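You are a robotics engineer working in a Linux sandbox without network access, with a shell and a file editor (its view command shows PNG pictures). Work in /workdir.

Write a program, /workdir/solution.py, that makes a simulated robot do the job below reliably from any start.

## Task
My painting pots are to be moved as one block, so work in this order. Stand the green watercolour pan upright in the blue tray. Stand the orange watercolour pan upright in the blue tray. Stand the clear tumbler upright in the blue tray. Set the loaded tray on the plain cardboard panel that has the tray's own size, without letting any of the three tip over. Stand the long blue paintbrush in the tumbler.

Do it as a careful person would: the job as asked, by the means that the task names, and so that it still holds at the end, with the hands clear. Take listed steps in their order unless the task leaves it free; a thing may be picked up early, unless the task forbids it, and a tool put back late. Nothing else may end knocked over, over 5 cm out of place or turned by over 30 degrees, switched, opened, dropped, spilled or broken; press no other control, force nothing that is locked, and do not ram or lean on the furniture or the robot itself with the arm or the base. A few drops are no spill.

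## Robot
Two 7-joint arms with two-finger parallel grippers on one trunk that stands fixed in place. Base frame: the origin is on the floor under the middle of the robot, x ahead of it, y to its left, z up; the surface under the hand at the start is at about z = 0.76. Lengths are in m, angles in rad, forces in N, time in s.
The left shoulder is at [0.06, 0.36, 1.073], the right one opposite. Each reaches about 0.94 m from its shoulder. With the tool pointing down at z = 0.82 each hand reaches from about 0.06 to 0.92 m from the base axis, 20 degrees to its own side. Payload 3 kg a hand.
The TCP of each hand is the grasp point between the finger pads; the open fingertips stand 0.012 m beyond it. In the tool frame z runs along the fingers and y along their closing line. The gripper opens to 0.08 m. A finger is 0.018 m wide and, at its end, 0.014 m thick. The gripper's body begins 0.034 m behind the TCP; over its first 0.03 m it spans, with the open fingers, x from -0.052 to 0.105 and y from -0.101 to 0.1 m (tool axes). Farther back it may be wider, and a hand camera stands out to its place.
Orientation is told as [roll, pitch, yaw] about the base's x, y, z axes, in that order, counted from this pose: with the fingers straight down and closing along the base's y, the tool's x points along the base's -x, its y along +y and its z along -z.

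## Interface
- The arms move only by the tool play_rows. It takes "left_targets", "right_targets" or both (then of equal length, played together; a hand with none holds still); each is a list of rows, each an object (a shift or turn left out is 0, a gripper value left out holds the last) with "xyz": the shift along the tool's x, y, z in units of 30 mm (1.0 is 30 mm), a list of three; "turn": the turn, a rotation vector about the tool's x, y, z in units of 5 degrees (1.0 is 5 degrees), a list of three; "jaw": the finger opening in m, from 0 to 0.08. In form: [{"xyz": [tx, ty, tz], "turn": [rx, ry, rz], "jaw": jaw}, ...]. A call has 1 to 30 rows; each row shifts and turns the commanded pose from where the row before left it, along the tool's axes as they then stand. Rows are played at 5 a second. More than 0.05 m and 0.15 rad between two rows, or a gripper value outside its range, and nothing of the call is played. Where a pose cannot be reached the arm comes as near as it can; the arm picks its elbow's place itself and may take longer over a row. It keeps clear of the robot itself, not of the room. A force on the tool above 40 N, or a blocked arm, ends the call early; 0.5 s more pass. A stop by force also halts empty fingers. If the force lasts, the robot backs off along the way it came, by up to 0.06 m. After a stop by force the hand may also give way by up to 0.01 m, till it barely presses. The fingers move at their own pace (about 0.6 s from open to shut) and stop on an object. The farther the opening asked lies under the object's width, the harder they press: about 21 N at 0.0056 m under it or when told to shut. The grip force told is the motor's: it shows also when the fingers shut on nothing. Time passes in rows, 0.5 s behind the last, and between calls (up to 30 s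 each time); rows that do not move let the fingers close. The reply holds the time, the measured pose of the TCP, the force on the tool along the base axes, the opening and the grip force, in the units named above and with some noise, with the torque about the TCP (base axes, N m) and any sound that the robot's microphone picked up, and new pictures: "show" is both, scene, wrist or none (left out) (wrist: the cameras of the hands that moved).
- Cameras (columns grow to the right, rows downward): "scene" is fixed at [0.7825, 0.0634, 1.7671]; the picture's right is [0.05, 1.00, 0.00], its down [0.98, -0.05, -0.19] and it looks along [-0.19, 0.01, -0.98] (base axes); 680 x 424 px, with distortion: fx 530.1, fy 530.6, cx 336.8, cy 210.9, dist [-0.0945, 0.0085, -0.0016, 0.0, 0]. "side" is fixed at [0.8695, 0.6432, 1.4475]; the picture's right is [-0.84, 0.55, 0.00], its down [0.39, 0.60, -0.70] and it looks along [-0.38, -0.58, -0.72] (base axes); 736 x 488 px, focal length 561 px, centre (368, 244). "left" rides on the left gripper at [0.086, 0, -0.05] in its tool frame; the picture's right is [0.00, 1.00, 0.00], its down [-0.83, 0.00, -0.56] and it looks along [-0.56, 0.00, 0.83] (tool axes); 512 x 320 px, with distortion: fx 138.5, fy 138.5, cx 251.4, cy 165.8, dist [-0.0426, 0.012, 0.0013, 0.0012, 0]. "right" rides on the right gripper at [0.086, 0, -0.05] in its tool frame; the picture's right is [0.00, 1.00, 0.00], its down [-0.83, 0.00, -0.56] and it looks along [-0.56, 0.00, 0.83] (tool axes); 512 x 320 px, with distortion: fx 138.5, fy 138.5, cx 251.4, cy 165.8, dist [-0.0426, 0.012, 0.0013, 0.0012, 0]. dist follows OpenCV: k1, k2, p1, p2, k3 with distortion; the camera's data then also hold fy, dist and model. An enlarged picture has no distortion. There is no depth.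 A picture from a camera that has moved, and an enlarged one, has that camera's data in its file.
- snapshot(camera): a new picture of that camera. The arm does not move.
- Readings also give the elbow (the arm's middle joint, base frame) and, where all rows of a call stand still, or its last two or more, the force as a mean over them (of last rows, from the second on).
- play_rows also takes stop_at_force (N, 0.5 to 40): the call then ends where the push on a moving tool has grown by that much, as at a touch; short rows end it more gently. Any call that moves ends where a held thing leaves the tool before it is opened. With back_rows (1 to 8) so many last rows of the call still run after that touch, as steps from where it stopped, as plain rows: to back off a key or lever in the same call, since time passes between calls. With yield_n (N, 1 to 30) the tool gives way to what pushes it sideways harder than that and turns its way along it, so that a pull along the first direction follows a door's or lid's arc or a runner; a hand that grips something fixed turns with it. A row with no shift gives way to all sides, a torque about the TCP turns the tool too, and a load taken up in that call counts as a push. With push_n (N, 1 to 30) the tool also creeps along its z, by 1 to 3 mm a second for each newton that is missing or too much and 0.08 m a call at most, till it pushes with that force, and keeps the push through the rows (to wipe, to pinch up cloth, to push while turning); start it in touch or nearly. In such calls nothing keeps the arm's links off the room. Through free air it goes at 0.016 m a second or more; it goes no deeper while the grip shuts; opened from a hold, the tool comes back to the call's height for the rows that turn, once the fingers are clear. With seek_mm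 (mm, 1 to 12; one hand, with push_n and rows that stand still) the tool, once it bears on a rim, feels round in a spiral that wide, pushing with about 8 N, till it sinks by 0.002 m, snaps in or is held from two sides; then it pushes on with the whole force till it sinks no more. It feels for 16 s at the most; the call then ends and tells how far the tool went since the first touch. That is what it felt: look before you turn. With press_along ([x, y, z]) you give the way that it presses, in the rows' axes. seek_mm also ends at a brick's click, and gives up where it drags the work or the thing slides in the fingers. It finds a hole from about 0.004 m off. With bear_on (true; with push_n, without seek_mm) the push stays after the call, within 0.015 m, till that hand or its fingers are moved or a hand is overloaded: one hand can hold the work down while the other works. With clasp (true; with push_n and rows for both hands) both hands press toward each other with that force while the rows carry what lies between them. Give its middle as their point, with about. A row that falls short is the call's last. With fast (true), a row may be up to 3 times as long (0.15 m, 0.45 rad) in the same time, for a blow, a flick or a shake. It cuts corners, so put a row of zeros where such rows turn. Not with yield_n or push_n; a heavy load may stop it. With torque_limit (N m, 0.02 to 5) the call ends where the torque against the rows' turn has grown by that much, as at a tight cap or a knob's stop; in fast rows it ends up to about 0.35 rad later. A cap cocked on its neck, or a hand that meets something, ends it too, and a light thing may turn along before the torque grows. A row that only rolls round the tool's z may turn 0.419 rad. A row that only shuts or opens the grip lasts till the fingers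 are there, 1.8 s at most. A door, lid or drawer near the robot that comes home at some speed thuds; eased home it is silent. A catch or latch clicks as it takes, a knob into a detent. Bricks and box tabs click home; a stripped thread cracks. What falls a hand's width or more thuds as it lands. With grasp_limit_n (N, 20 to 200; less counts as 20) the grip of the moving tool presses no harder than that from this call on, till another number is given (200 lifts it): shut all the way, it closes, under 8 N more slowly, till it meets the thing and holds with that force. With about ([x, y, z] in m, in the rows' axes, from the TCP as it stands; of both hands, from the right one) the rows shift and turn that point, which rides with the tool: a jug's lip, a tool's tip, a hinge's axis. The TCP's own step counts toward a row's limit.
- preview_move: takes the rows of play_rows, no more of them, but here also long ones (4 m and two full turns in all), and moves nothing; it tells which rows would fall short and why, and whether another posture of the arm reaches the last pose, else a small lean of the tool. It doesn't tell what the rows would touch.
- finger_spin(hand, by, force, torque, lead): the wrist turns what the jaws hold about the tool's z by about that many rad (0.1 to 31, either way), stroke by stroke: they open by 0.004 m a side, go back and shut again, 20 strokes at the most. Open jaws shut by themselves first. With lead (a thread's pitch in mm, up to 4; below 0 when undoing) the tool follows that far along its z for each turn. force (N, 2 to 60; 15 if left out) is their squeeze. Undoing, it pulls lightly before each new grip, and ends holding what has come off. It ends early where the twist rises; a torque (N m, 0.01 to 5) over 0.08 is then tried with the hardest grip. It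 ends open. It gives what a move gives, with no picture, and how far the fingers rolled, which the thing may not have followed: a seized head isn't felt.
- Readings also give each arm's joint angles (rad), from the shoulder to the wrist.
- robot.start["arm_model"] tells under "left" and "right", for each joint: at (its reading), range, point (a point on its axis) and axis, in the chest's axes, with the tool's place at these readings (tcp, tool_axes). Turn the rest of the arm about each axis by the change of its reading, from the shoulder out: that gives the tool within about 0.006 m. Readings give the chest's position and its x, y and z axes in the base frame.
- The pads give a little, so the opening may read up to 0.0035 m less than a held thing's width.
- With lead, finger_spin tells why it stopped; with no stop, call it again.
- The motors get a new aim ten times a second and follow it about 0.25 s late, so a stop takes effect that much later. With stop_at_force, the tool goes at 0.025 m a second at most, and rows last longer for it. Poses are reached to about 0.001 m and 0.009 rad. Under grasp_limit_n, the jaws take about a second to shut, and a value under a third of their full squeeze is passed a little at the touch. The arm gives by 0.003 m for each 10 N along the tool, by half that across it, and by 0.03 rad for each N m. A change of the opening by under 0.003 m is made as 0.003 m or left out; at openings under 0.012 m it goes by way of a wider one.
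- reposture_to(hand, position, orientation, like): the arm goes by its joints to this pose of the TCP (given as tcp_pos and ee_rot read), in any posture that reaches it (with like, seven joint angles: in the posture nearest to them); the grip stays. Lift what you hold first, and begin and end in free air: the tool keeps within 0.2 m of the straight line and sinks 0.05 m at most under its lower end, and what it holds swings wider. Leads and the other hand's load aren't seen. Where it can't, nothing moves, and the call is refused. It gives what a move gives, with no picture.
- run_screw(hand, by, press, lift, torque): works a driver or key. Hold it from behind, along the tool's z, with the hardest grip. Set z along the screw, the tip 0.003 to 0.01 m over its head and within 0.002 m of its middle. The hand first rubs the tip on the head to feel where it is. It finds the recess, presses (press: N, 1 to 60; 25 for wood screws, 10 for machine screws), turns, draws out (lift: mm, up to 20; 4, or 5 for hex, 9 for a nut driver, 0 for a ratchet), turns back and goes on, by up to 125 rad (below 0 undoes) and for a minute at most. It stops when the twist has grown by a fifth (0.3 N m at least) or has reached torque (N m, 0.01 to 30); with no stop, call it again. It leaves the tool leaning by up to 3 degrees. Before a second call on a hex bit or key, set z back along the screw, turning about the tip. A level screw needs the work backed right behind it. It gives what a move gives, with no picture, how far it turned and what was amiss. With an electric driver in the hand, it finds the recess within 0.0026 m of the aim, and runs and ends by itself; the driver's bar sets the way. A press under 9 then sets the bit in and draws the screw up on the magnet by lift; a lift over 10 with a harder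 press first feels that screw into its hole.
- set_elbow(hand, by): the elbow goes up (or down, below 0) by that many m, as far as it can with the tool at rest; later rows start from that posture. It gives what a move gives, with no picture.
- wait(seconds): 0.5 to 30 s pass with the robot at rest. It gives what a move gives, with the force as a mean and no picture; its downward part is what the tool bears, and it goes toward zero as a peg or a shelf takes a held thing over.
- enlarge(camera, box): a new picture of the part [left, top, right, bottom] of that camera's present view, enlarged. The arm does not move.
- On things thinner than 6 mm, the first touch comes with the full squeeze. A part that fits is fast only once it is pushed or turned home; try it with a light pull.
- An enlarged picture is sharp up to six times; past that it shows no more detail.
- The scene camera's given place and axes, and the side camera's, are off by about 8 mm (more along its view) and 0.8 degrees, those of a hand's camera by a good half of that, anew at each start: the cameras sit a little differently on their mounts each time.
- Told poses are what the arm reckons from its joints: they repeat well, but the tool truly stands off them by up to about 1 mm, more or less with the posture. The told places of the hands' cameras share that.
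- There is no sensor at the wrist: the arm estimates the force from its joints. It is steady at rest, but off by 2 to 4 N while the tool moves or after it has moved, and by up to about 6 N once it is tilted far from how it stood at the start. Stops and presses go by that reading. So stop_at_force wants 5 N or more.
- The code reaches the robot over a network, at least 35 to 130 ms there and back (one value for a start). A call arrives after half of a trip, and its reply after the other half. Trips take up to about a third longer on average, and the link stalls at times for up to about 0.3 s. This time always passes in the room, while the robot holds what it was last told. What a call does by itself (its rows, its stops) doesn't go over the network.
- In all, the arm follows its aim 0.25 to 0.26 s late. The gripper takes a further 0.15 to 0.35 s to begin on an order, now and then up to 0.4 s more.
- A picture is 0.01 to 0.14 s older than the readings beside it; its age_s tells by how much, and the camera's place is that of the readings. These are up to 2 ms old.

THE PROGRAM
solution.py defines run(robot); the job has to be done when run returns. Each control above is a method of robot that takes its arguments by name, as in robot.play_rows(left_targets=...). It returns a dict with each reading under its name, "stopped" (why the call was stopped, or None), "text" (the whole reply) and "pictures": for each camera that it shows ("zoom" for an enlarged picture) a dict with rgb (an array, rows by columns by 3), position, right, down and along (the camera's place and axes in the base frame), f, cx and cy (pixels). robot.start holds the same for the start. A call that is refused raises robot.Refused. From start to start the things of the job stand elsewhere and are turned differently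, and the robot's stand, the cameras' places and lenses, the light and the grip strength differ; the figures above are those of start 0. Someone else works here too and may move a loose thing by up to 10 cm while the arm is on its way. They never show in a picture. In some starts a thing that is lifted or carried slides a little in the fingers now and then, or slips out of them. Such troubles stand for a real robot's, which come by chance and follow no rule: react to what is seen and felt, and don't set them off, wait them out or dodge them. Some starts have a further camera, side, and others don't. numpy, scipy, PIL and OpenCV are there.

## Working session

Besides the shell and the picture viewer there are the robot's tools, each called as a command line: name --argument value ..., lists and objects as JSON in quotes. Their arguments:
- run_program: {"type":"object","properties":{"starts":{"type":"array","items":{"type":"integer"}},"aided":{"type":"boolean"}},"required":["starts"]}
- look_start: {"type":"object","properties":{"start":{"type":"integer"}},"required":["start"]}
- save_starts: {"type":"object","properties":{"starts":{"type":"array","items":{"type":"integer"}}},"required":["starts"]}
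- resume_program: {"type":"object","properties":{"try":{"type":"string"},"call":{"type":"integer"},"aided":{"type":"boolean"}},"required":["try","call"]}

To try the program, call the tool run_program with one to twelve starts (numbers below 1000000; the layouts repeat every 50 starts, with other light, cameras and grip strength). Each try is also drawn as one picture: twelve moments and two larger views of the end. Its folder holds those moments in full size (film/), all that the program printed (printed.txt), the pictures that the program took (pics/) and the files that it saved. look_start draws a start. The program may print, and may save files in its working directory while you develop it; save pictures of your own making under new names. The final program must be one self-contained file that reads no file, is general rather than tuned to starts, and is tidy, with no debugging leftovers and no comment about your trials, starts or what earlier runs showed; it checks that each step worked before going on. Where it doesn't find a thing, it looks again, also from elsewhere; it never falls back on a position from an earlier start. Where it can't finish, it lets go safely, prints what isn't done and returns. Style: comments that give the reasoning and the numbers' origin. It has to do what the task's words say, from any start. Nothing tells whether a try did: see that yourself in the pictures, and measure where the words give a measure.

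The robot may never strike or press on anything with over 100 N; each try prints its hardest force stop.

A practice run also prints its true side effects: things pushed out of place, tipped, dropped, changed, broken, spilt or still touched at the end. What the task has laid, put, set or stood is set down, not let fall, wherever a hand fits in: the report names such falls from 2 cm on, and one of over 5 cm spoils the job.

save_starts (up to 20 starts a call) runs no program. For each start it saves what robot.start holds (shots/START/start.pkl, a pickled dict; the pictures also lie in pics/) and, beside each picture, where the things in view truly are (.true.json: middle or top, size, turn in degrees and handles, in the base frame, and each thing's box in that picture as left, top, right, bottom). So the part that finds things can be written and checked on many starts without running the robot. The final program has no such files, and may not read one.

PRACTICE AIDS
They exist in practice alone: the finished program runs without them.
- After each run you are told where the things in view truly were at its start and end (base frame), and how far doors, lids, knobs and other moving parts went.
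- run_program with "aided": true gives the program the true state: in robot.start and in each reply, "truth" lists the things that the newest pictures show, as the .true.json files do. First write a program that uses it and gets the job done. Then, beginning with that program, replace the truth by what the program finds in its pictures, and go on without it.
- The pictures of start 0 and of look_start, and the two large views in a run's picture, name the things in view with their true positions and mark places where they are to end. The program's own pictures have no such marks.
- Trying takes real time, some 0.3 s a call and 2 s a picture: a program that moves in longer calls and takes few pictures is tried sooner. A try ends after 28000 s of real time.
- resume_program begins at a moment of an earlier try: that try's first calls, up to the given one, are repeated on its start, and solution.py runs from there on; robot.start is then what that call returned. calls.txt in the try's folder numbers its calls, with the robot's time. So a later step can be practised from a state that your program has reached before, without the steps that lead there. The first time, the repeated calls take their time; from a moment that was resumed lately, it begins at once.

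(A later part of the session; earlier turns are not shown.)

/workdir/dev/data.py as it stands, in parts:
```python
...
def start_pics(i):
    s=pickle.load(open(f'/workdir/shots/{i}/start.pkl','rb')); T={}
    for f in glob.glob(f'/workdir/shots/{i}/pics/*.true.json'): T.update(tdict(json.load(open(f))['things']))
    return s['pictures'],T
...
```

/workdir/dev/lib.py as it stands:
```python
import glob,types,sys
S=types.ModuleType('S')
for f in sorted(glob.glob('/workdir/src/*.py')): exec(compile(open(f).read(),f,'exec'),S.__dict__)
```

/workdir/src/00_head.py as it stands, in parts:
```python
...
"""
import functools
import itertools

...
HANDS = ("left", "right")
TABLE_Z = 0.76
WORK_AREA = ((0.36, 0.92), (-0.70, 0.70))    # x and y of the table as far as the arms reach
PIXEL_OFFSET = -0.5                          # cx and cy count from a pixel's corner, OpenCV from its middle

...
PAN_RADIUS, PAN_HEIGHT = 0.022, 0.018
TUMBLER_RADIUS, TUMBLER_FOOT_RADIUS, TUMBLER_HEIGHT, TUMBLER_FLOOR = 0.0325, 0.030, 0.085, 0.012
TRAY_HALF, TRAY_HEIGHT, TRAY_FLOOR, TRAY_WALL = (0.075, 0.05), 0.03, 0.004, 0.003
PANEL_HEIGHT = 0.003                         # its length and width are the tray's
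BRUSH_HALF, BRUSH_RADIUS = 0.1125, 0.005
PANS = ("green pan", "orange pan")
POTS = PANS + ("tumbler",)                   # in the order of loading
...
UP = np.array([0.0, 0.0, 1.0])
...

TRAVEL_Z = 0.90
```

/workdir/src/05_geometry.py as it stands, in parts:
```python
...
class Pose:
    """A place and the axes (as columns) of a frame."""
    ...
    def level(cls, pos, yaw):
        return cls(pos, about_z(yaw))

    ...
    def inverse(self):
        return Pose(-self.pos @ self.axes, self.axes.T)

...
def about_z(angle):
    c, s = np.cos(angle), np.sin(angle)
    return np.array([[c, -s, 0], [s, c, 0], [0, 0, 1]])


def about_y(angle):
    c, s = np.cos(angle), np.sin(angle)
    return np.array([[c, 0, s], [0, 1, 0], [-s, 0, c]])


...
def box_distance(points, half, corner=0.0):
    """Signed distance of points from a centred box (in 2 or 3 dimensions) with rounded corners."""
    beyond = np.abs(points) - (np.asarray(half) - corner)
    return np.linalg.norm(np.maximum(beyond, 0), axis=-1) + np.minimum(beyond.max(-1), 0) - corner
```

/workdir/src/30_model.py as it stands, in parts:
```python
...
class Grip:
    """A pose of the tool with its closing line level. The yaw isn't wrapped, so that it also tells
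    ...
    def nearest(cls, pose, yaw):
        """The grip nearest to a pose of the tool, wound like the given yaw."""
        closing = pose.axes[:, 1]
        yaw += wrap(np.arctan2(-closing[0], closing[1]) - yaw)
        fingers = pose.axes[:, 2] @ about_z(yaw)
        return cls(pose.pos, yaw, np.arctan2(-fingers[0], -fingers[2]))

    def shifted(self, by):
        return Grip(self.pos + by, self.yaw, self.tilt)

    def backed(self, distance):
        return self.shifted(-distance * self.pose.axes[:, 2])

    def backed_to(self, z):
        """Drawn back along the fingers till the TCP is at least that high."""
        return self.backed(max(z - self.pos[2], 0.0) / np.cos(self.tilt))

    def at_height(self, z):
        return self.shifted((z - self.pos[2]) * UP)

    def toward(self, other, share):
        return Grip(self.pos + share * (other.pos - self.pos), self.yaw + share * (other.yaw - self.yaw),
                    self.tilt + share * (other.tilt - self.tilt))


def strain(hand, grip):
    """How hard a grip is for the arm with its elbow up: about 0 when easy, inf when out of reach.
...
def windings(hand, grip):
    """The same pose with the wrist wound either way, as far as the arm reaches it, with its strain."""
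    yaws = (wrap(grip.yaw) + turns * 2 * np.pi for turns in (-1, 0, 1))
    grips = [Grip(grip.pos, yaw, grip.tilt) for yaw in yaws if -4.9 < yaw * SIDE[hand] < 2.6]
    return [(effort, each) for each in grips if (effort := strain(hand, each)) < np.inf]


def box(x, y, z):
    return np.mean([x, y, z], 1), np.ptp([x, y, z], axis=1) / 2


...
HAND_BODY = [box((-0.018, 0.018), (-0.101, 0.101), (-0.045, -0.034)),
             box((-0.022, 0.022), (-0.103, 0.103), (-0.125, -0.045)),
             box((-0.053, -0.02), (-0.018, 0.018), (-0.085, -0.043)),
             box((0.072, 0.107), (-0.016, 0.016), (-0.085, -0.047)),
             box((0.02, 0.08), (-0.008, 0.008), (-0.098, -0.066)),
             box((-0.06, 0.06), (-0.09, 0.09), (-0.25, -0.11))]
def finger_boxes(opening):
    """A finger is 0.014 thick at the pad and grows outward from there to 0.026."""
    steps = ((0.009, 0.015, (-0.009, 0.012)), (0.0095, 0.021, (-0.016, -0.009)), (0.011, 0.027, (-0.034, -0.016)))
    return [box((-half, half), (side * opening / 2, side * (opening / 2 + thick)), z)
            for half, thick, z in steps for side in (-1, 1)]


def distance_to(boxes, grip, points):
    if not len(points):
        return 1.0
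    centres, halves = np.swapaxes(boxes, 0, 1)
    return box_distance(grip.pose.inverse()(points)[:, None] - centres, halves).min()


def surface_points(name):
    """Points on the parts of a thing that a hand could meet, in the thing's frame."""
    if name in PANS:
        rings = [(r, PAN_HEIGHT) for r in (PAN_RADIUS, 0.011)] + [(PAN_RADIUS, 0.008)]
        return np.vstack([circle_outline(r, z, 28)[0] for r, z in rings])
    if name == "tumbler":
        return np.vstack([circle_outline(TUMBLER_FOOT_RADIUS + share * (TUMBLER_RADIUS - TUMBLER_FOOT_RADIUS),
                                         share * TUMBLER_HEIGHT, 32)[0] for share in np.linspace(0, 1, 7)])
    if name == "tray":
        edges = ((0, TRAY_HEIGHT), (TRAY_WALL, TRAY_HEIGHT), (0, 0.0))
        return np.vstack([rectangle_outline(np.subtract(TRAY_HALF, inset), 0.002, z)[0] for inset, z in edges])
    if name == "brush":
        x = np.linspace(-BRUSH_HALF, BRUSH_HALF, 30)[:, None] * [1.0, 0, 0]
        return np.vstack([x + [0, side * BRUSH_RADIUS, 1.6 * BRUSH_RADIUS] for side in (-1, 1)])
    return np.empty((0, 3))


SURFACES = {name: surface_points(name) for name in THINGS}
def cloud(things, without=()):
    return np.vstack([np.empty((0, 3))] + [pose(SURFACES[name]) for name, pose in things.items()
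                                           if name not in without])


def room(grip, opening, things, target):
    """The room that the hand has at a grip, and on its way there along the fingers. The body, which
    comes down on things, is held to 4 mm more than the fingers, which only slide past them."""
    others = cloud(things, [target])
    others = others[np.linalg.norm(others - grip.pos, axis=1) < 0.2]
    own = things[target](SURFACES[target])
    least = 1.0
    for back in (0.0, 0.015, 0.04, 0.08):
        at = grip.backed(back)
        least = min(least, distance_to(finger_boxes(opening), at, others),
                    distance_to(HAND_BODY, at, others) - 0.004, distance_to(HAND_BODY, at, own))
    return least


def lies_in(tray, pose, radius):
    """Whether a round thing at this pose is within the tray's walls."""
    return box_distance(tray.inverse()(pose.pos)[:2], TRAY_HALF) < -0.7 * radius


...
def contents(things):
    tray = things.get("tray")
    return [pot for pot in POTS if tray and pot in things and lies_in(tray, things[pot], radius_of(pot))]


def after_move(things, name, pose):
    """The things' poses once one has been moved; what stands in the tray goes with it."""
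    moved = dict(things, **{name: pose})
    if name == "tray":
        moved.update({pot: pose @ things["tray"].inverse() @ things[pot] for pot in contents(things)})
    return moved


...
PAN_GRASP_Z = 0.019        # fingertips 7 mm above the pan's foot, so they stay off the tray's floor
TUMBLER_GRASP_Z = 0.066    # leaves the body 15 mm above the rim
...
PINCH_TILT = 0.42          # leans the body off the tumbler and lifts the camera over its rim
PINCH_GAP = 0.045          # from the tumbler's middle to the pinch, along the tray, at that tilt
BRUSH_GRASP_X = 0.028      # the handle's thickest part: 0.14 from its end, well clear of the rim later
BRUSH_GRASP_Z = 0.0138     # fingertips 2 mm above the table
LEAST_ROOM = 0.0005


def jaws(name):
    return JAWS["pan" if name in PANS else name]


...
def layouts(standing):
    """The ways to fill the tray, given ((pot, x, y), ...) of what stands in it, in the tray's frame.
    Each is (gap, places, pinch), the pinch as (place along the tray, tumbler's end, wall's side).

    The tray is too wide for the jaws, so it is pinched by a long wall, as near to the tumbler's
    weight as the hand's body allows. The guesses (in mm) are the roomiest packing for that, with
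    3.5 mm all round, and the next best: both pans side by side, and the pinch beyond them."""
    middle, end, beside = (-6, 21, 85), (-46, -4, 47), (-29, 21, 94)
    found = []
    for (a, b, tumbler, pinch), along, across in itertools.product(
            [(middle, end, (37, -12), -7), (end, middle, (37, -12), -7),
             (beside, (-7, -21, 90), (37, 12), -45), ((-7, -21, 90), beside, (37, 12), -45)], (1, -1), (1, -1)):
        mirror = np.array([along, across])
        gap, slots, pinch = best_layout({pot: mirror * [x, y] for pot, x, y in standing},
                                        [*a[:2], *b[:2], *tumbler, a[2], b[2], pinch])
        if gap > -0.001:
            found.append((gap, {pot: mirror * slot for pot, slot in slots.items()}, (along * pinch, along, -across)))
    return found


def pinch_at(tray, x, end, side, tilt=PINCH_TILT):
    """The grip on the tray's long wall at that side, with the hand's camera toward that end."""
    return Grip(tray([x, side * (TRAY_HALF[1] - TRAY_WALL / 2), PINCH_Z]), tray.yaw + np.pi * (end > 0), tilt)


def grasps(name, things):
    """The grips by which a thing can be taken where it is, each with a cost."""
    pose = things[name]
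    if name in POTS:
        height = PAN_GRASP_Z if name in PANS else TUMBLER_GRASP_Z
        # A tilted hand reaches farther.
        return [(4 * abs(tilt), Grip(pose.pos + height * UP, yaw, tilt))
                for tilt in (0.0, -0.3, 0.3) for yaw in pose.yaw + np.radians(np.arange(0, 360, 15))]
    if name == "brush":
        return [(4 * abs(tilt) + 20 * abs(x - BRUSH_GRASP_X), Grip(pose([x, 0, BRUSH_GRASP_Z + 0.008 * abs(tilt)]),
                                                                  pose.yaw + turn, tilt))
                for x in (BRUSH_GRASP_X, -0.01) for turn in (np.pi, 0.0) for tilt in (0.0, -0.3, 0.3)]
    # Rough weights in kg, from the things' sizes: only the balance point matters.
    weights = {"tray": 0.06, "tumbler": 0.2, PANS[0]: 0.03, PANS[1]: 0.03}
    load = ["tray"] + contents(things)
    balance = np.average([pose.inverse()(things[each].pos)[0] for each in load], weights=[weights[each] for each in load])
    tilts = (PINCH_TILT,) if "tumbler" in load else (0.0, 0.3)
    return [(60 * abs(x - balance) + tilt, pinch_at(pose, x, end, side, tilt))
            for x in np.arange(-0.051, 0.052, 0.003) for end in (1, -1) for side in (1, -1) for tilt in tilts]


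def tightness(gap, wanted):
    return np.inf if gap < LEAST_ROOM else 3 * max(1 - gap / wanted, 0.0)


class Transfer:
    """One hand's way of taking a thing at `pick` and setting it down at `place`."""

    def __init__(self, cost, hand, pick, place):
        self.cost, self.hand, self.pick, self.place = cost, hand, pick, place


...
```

```bash
cd /workdir && python3 - <<'E'
import re
h=open('src/00_head.py').read()
h=h.replace("\n\nTRAVEL_Z = 0.90\n","\n\n").rstrip()+"\n\n\n"
h=h.replace('TABLE_Z = 0.76\n','TABLE_Z = 0.76\nTRAVEL_Z = 0.90                              # of the TCP: the fingertips pass 35 mm over the tumbler\n')
open('src/00_head.py','w').write(h)
m=open('src/30_model.py').read()
m=m.replace('''def grasps(name, things):
    """The grips by which a thing can be taken where it is, each with a cost."""
    pose = things[name]
    if name in POTS:
        height = PAN_GRASP_Z if name in PANS else TUMBLER_GRASP_Z
        # A tilted hand reaches farther.
        return [(4 * abs(tilt), Grip(pose.pos + height * UP, yaw, tilt))
                for tilt in (0.0, -0.3, 0.3) for yaw in pose.yaw + np.radians(np.arange(0, 360, 15))]
    if name == "brush":
        return [(4 * abs(tilt) + 20 * abs(x - BRUSH_GRASP_X), Grip(pose([x, 0, BRUSH_GRASP_Z + 0.008 * abs(tilt)]),
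                                                                  pose.yaw + turn, tilt))
                for x in (BRUSH_GRASP_X, -0.01) for turn in (np.pi, 0.0) for tilt in (0.0, -0.3, 0.3)]
''','''def grasps(name, things, tilts):
    """The grips by which a thing can be taken where it is, each with a cost."""
    pose = things[name]
    if name in POTS:
        height = PAN_GRASP_Z if name in PANS else TUMBLER_GRASP_Z
        return [(4 * abs(tilt), Grip(pose.pos + height * UP, yaw, tilt))
                for tilt in tilts for yaw in pose.yaw + np.radians(np.arange(0, 360, 12))]
    if name == "brush":
        return [(4 * abs(tilt) + 20 * abs(x - BRUSH_GRASP_X),
                 Grip(pose([x, 0, BRUSH_GRASP_Z + 0.008 * abs(tilt)]), pose.yaw + turn, tilt))
                for x in (BRUSH_GRASP_X, 0.005) for turn in (np.pi, 0.0) for tilt in tilts]
''')
m=m.replace('''    tilts = (PINCH_TILT,) if "tumbler" in load else (0.0, 0.3)
    return [(60 * abs(x - balance) + tilt, pinch_at(pose, x, end, side, tilt))
''','''    tilts = (PINCH_TILT,) if "tumbler" in load else tilts
    return [(60 * abs(x - balance) + abs(tilt), pinch_at(pose, x, end, side, tilt))
''')
a=m.index('class Transfer:')
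m=m[:a]+'''Transfer = collections.namedtuple("Transfer", "cost hand pick place goal")


def opening_for(name, things):
    """How wide the jaws go round a thing: no wider than for letting go if it stands in the tray."""
    wide, narrow, _ = jaws(name)
    return narrow if name in contents(things) else wide


def usable(name, things, options, hands):
    """Those of the (cost, grip) options that a hand reaches and has room for, as (cost, hand, grip)."""
    opening = opening_for(name, things)
    wanted = 0.003 if name == "tray" or name in contents(things) else 0.012
    others = cloud(things, [name])
    others = others[np.linalg.norm(others - things[name].pos, axis=1) < 0.22]
    own = things[name](SURFACES[name])
    found = []
    for cost, grip in options:
        reached = [(hand, effort, each) for hand in hands for effort, each in windings(hand, grip)
                   if strain(hand, each.backed_to(TRAVEL_Z)) < np.inf]
        if reached:
            cost += tightness(room(grip, opening, others, own), wanted)
            found += [(cost + effort, hand, each) for hand, effort, each in reached if cost < np.inf]
    return sorted(found, key=lambda each: each[0])


def placings(name, things, goal, hand, grip):
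    """How a hand that holds a thing by that grip can set it down at the goal: (cost, grip)."""
    there = after_move(things, name, goal)
    if name in POTS:
        # A round thing may be turned on the way.
        options = grasps(name, there, [grip.tilt])
    else:
        options = [(0.0, Grip.nearest(goal @ things[name].inverse() @ grip.pose, grip.yaw))]
    found = [(cost, place) for cost, _, place in usable(name, there, options, [hand])]
    if name == "brush" and goal.tilt > 0.5:
        found = [(cost + more, place) for cost, place in found
                 if (more := strain(hand, place.shifted(0.1 * UP)) + strain(hand, place.backed(0.08))) < np.inf]
    return found


def transfers(name, things, goals, options=None):
    """The ways to bring a thing to any of the goal poses with one hand, the best first. The hand
    points straight down unless only a tilted one gets there."""
    found = []
    for tilts in ((0.0,), (-0.3, 0.3)):
        picks = usable(name, things, options or grasps(name, things, tilts), HANDS)
        for goal in goals:
            known = {}
            for cost, hand, pick in picks if name in POTS else picks[:16]:
                key = (hand, pick.tilt) if name in POTS else pick
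                if key not in known:
                    known[key] = placings(name, things, goal, hand, pick)
                found += [Transfer(cost + more + 0.2 * abs(place.yaw - pick.yaw), hand, pick, place, goal)
                          for more, place in known[key]]
        if found or options:
            break
    return sorted(found, key=lambda each: each.cost)


def panel_goals(panel):
    return [Pose.level(panel.pos + PANEL_HEIGHT * UP, panel.yaw + turn) for turn in (0, np.pi)]


def slot_pose(tray, slot):
    return Pose.level(tray([*slot, TRAY_FLOOR]), tray.yaw)


def standing_brush(tumbler, direction, lean=BRUSH_LEAN, offset=BRUSH_TIP_OFFSET):
    """The brush leaning that way, with its handle's end on the tumbler's floor at the far side."""
    axes = about_z(direction) @ about_y(lean - np.pi / 2)
    tip = tumbler.pos + about_z(direction) @ [-offset, 0, TUMBLER_FLOOR + 0.003]
    return Pose(tip - axes @ BRUSH_TIP, axes)


def brush_goals(tumbler):
    return [standing_brush(tumbler, direction) for direction in np.radians(np.arange(0, 360, 15))]


def loading_plan(things, staying):
    """The best (cost, places) with which all pots but the staying ones can be brought in and the
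    tray then be carried to the panel; the cost is inf if there's no way from where things are."""
    tray = things["tray"]
    standing = tuple((pot, *np.round(tray.inverse()(things[pot].pos)[:2], 4)) for pot in staying)
    missing = [pot for pot in POTS if pot not in staying]
    best = np.inf, None
    for cost, slots, pinch in layouts(standing):
        loaded = dict(things, **{pot: slot_pose(tray, slots[pot]) for pot in missing})
        stages = [("tray", loaded, panel_goals(things["panel"]), [(0.0, pinch_at(tray, *pinch))])]
        state = things
        for pot in missing:
            stages.append((pot, state, [loaded[pot]], None))
            state = dict(state, **{pot: loaded[pot]})
        for name, state, goals, options in stages:
            if cost < best[0]:
                ways = transfers(name, state, goals, options)
                cost += ways[0].cost if ways else np.inf
        if cost < best[0]:
            best = cost, slots
    return best


def carrying_way(name, things, clutter, start, end):
    """Grips that carry a held thing from start to above the end, no higher than it takes to pass
    over everything with 7 mm to spare: should the thing slip, it hasn't far to fall."""
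    own = np.vstack([things[each](SURFACES[each]) for each in [name] + contents(things) * (name == "tray")])
    frame = Pose.level(things[name].pos, start.yaw if name in POTS else things[name].yaw)
    local = frame.inverse()(own)
    shape = [box(*zip(local.min(0) * [1, 1, 0], local.max(0)))]
    held = start.pose.inverse() @ frame
    others = np.vstack([cloud(things, [name] + contents(things) * (name == "tray")), clutter])
    hand = HAND_BODY + finger_boxes(jaws(name)[2][1])
    count = 2 + int(np.linalg.norm(end.pos - start.pos) / 0.015 + abs(end.yaw - start.yaw) / 0.1
                    + abs(end.tilt - start.tilt) / 0.1)
    way = [start.toward(end, share) for share in np.linspace(0, 1, count)]
    # Heights count from where the thing's lowest point would touch the table.
    grounds = [grip.pos[2] + TABLE_Z - (grip.pose @ held)(local)[:, 2].min() for grip in way]
    lifts, lift = [], CARRY_LIFT
    for grip, ground in zip(way, grounds):
        near = others[np.linalg.norm(others[:, :2] - grip.pos[:2], axis=1) < 0.25]
        while lift < 0.15:
            at = grip.at_height(ground + lift).pose
            if min(distance_to(hand, at, near), distance_to(shape, at @ held, near)) > 0.007:
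                break
            lift += 0.002
        lifts.append(lift)
    # The climb begins early, by at most 12 mm from one grip to the next.
    lifts = [max(lifts[k] - 0.012 * max(k - i - 1, 0) for k in range(i, count)) for i in range(count)]
    return [grip.at_height(ground + lift) for grip, ground, lift in zip(way, grounds, lifts)]


'''
m=m.replace('''def distance_to(boxes, grip, points):
    if not len(points):
        return 1.0
    centres, halves = np.swapaxes(boxes, 0, 1)
    return box_distance(grip.pose.inverse()(points)[:, None] - centres, halves).min()
''','''def distance_to(boxes, pose, points):
    if not len(points):
        return 1.0
    centres, halves = np.swapaxes(boxes, 0, 1)
    return box_distance(pose.inverse()(points)[:, None] - centres, halves).min()
''')
a=m.index('def room('); b=m.index('def lies_in')
m=m[:a]+'''def room(grip, opening, others, own):
    """The room that the hand has at a grip, and on its way there along the fingers. The body, which
    comes down on things, is held to 4 mm more than the fingers, which only slide past them."""
    fingers = finger_boxes(opening)
    near = others[np.linalg.norm(others - grip.pos, axis=1) < 0.11]
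    least = distance_to(HAND_BODY, grip.pose, own)
    for back in (0.0, 0.02, 0.05) if grip.tilt else (0.0,):
        at = grip.backed(back).pose
        least = min(least, distance_to(fingers, at, near), distance_to(HAND_BODY, at, others) - 0.004)
    return least


'''+m[b:]
m=m.replace('''LEAST_ROOM = 0.0005
''','''BRUSH_TIP = np.array([-BRUSH_HALF, 0, BRUSH_RADIUS])    # the handle's end, in the brush's frame
BRUSH_LEAN = np.radians(30)    # it comes to rest at 36 degrees; this leaves 5 mm to wall and rim
BRUSH_TIP_OFFSET = 0.02        # from the tumbler's axis, at that lean
CARRY_LIFT = 0.018
LEAST_ROOM = 0.0005
''')
m=m.replace('''    Each is (gap, places, pinch), the pinch''','''    Each is (cost, places, pinch), the pinch''')
m=m.replace('''            found.append((gap, {pot: mirror * slot for pot, slot in slots.items()}, (along * pinch, along, -across)))
    return found
''','''            cost = 1000 * max(0.003 - gap, 0) + 100 * (slots["tumbler"][0] - pinch - PINCH_GAP)
            found.append((cost, {pot: mirror * slot for pot, slot in slots.items()}, (along * pinch, along, -across)))
    return sorted(found, key=lambda each: each[0])
''')
m=m.replace('''        return np.vstack([x + [0, side * BRUSH_RADIUS, 1.6 * BRUSH_RADIUS] for side in (-1, 1)])''','''        return np.vstack([x + [0, side * BRUSH_RADIUS, z] for side in (-1, 1) for z in (0, 2 * BRUSH_RADIUS)])''')
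m=m.replace("[(PAN_RADIUS, 0.008)]","[(PAN_RADIUS, 0.009), (PAN_RADIUS, 0.0)]")
open('src/30_model.py','w').write(m)
h=open('src/00_head.py').read().replace("import functools\n","import collections\nimport functools\n")
open('src/00_head.py','w').write(h)
E
cat > dev/t7.py <<'E'
import sys; sys.path.insert(0,'dev')
from lib import S; from data import *; import time
K={'green':'green pan','orange':'orange pan'}
def things_of(T):
    return {K.get(n,n):S.Pose.level([t['centre'][0],t['centre'][1],0.76],np.radians(t['yaw'])) for n,t in T.items()}
PAN={9:(0.688,-0.287,96),12:(0.708,-0.469,-136),26:(0.619,-0.43,-66),11:(0.58,-0.35,30)}
def start_things(i):
    _,T=start_pics(i); th=things_of(T)
    if 'panel' not in th: x,y,a=PAN[i]; th['panel']=S.Pose.level([x,y,0.76],np.radians(a))
    return th
if __name__=='__main__':
    t=time.time()
    for g,s,p in S.layouts(())[::4]: print(round(g,1),{k:np.round(v*1000,1).tolist() for k,v in s.items()},np.round(p,4))
    print(time.time()-t)
    for i in range(30):
        th=start_things(i); t=time.time(); c,b=S.loading_plan(th,[]); t1=time.time()-t
        msg=''
        if b:
            st=dict(th,**{p:S.slot_pose(th['tray'],b[p]) for p in S.POTS})
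            w=S.transfers('tray',st,S.panel_goals(th['panel']))[0]
            st=S.after_move(st,'tray',w.goal)
            B=S.transfers('brush',st,S.brush_goals(st['tumbler']))
            msg=f'tray {w.hand} {w.cost:.1f} yaw {w.pick.yaw:.1f}->{w.place.yaw:.1f} | brush '+(f'{B[0].hand} {B[0].cost:.1f} {B[0].pick.yaw:.1f},{B[0].pick.tilt:.1f}->{B[0].place.yaw:.1f},{B[0].place.tilt:.2f}' if B else 'NONE')
        print(i,round(c,1),b and [np.round(v*1000).astype(int).tolist() for v in b.values()],round(t1,1),msg,round(time.time()-t-t1,1))
E
python3 dev/t7.py; python3 -c "
import cv2; print(cv2.imread('runs/005_start22/pics/053_zoom.png').shape)"
```

```text
0.0 {'green pan': [-46.5, -4.0], 'orange pan': [-6.4, 21.5], 'tumbler': [37.5, -12.5]} [-0.0075  1.     -1.    ]
0.0 {'green pan': [-6.4, 21.5], 'orange pan': [-46.5, -4.0], 'tumbler': [37.5, -12.5]} [-0.0075  1.     -1.    ]
3.8 {'green pan': [-7.2, -21.3], 'orange pan': [-28.7, 21.3], 'tumbler': [37.3, 12.3]} [-0.0455  1.     -1.    ]
3.8 {'green pan': [-28.7, 21.3], 'orange pan': [-7.2, -21.3], 'tumbler': [37.3, 12.3]} [-0.0455  1.     -1.    ]
0.22400450706481934
0 9.4 [[-46, -4], [-6, 21], [37, -12]] 3.6 tray right 4.5 yaw 3.0->0.8 | brush right 1.1 1.4,0.0->1.3,-1.05 0.6
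1 8.1 [[46, 4], [6, -21], [-37, 12]] 3.7 tray left 5.5 yaw 0.3->1.6 | brush right 0.0 1.8,0.0->1.8,1.05 0.6
2 6.0 [[-46, -4], [-6, 21], [37, -12]] 2.8 tray left 3.8 yaw 1.5->0.9 | brush right 0.0 2.0,0.0->1.8,1.05 0.8
3 6.4 [[-46, 4], [-6, -21], [37, 12]] 1.4 tray right 4.6 yaw 3.5->1.8 | brush right 0.0 1.6,0.0->1.6,1.05 0.7
4 5.3 [[-46, 4], [-6, -21], [37, 12]] 2.3 tray right 3.8 yaw -0.5->-1.2 | brush right 0.7 1.6,0.0->1.6,1.05 0.7
5 9.4 [[-6, -21], [-46, 4], [37, 12]] 1.8 tray right 4.4 yaw 3.1->0.4 | brush right 0.0 1.9,0.0->1.8,1.05 0.6
6 6.5 [[-46, 4], [-6, -21], [37, 12]] 1.5 tray right 4.1 yaw -1.2->1.2 | brush right 0.0 1.2,0.0->1.3,1.05 0.7
7 8.9 [[-46, 4], [-6, -21], [37, 12]] 1.6 tray right 5.2 yaw 3.4->0.1 | brush right 1.1 2.0,0.0->2.1,1.05 0.8
8 5.6 [[46, 4], [6, -21], [-37, 12]] 1.4 tray right 4.0 yaw 1.3->-0.5 | brush right 0.7 1.6,0.0->1.6,1.05 0.6
9 9.0 [[-46, 4], [-6, -21], [37, 12]] 1.4 tray right 4.5 yaw -1.0->-1.5 | brush right 1.6 1.0,0.0->1.0,-1.05 0.4
10 4.8 [[46, -4], [6, 21], [-37, -12]] 2.5 tray right 3.7 yaw -1.4->-1.2 | brush right 0.6 3.4,0.0->2.4,1.05 0.9
11 8.1 [[46, -4], [6, 21], [-37, -12]] 1.4 tray right 4.9 yaw 3.3->0.5 | brush right 0.2 3.3,0.0->2.4,1.05 0.9
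12 5.6 [[-46, 4], [-6, -21], [37, 12]] 1.2 tray right 4.4 yaw 3.2->0.8 | brush right 1.1 1.6,0.0->1.6,-1.05 0.5
13 7.5 [[7, -21], [29, 21], [-37, 12]] 2.5 tray right 4.6 yaw 3.1->1.7 | brush right 0.8 1.4,0.0->1.3,1.05 0.7
14 5.4 [[-46, 4], [-6, -21], [37, 12]] 2.1 tray left 3.9 yaw -1.0->-2.3 | brush right 1.1 1.6,0.0->1.6,-1.05 0.8
15 5.8 [[-46, 4], [-6, -21], [37, 12]] 1.9 tray right 4.1 yaw 3.1->2.1 | brush right 1.0 -1.3,0.0->-1.3,1.05 0.7
16 5.2 [[-6, -21], [-46, 4], [37, 12]] 1.1 tray right 3.8 yaw -1.2->-1.7 | brush right 1.1 1.5,0.0->1.6,-1.05 0.5
17 6.0 [[-46, 4], [-6, -21], [37, 12]] 1.6 tray right 4.9 yaw -1.6->0.1 | brush right 0.6 1.2,0.0->1.0,1.05 0.7
18 5.0 [[46, -4], [6, 21], [-37, -12]] 2.8 tray right 3.7 yaw -1.3->-1.0 | brush right 1.3 1.9,0.0->1.8,-1.05 0.7
19 8.5 [[46, -4], [6, 21], [-37, -12]] 2.9 tray right 4.3 yaw -1.5->-0.3 | brush right 1.6 -1.3,0.0->-1.3,1.05 0.8
20 7.6 [[46, 4], [6, -21], [-37, 12]] 2.5 tray left 4.4 yaw -1.7->-3.6 | brush left 1.3 -2.1,0.0->-3.1,1.05 0.7
21 9.1 [[6, -21], [46, 4], [-37, 12]] 2.0 tray right 4.6 yaw 3.0->0.3 | brush right 1.3 1.7,0.0->1.6,-1.05 0.5
22 5.0 [[46, -4], [6, 21], [-37, -12]] 1.9 tray right 3.8 yaw -0.1->0.6 | brush right 0.0 1.6,0.0->1.6,1.05 0.7
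23 5.7 [[46, -4], [6, 21], [-37, -12]] 2.1 tray right 3.7 yaw 1.4->1.5 | brush right 1.4 1.7,0.0->1.6,1.05 0.8
24 5.5 [[46, -4], [6, 21], [-37, -12]] 1.3 tray right 3.7 yaw -1.0->-1.0 | brush right 1.1 1.5,0.0->1.6,-1.05 0.6
25 7.1 [[46, -4], [6, 21], [-37, -12]] 1.4 tray right 5.1 yaw 3.3->-0.0 | brush right 0.9 1.8,0.0->1.8,1.05 0.6
26 5.9 [[-6, -21], [-46, 4], [37, 12]] 1.5 tray right 5.1 yaw 3.2->2.0 | brush right 0.8 1.2,0.0->1.3,1.05 0.7
27 inf None 0.1  0.0
28 7.5 [[7, 21], [29, -21], [-37, -12]] 1.9 tray left 6.1 yaw -1.6->-3.9 | brush right 1.1 1.4,0.0->1.3,-1.05 0.7
29 6.5 [[46, 4], [6, -21], [-37, 12]] 2.6 tray left 4.0 yaw -1.5->-3.3 | brush right 1.0 1.7,0.0->1.8,1.05 0.8
(488, 736, 3)
```

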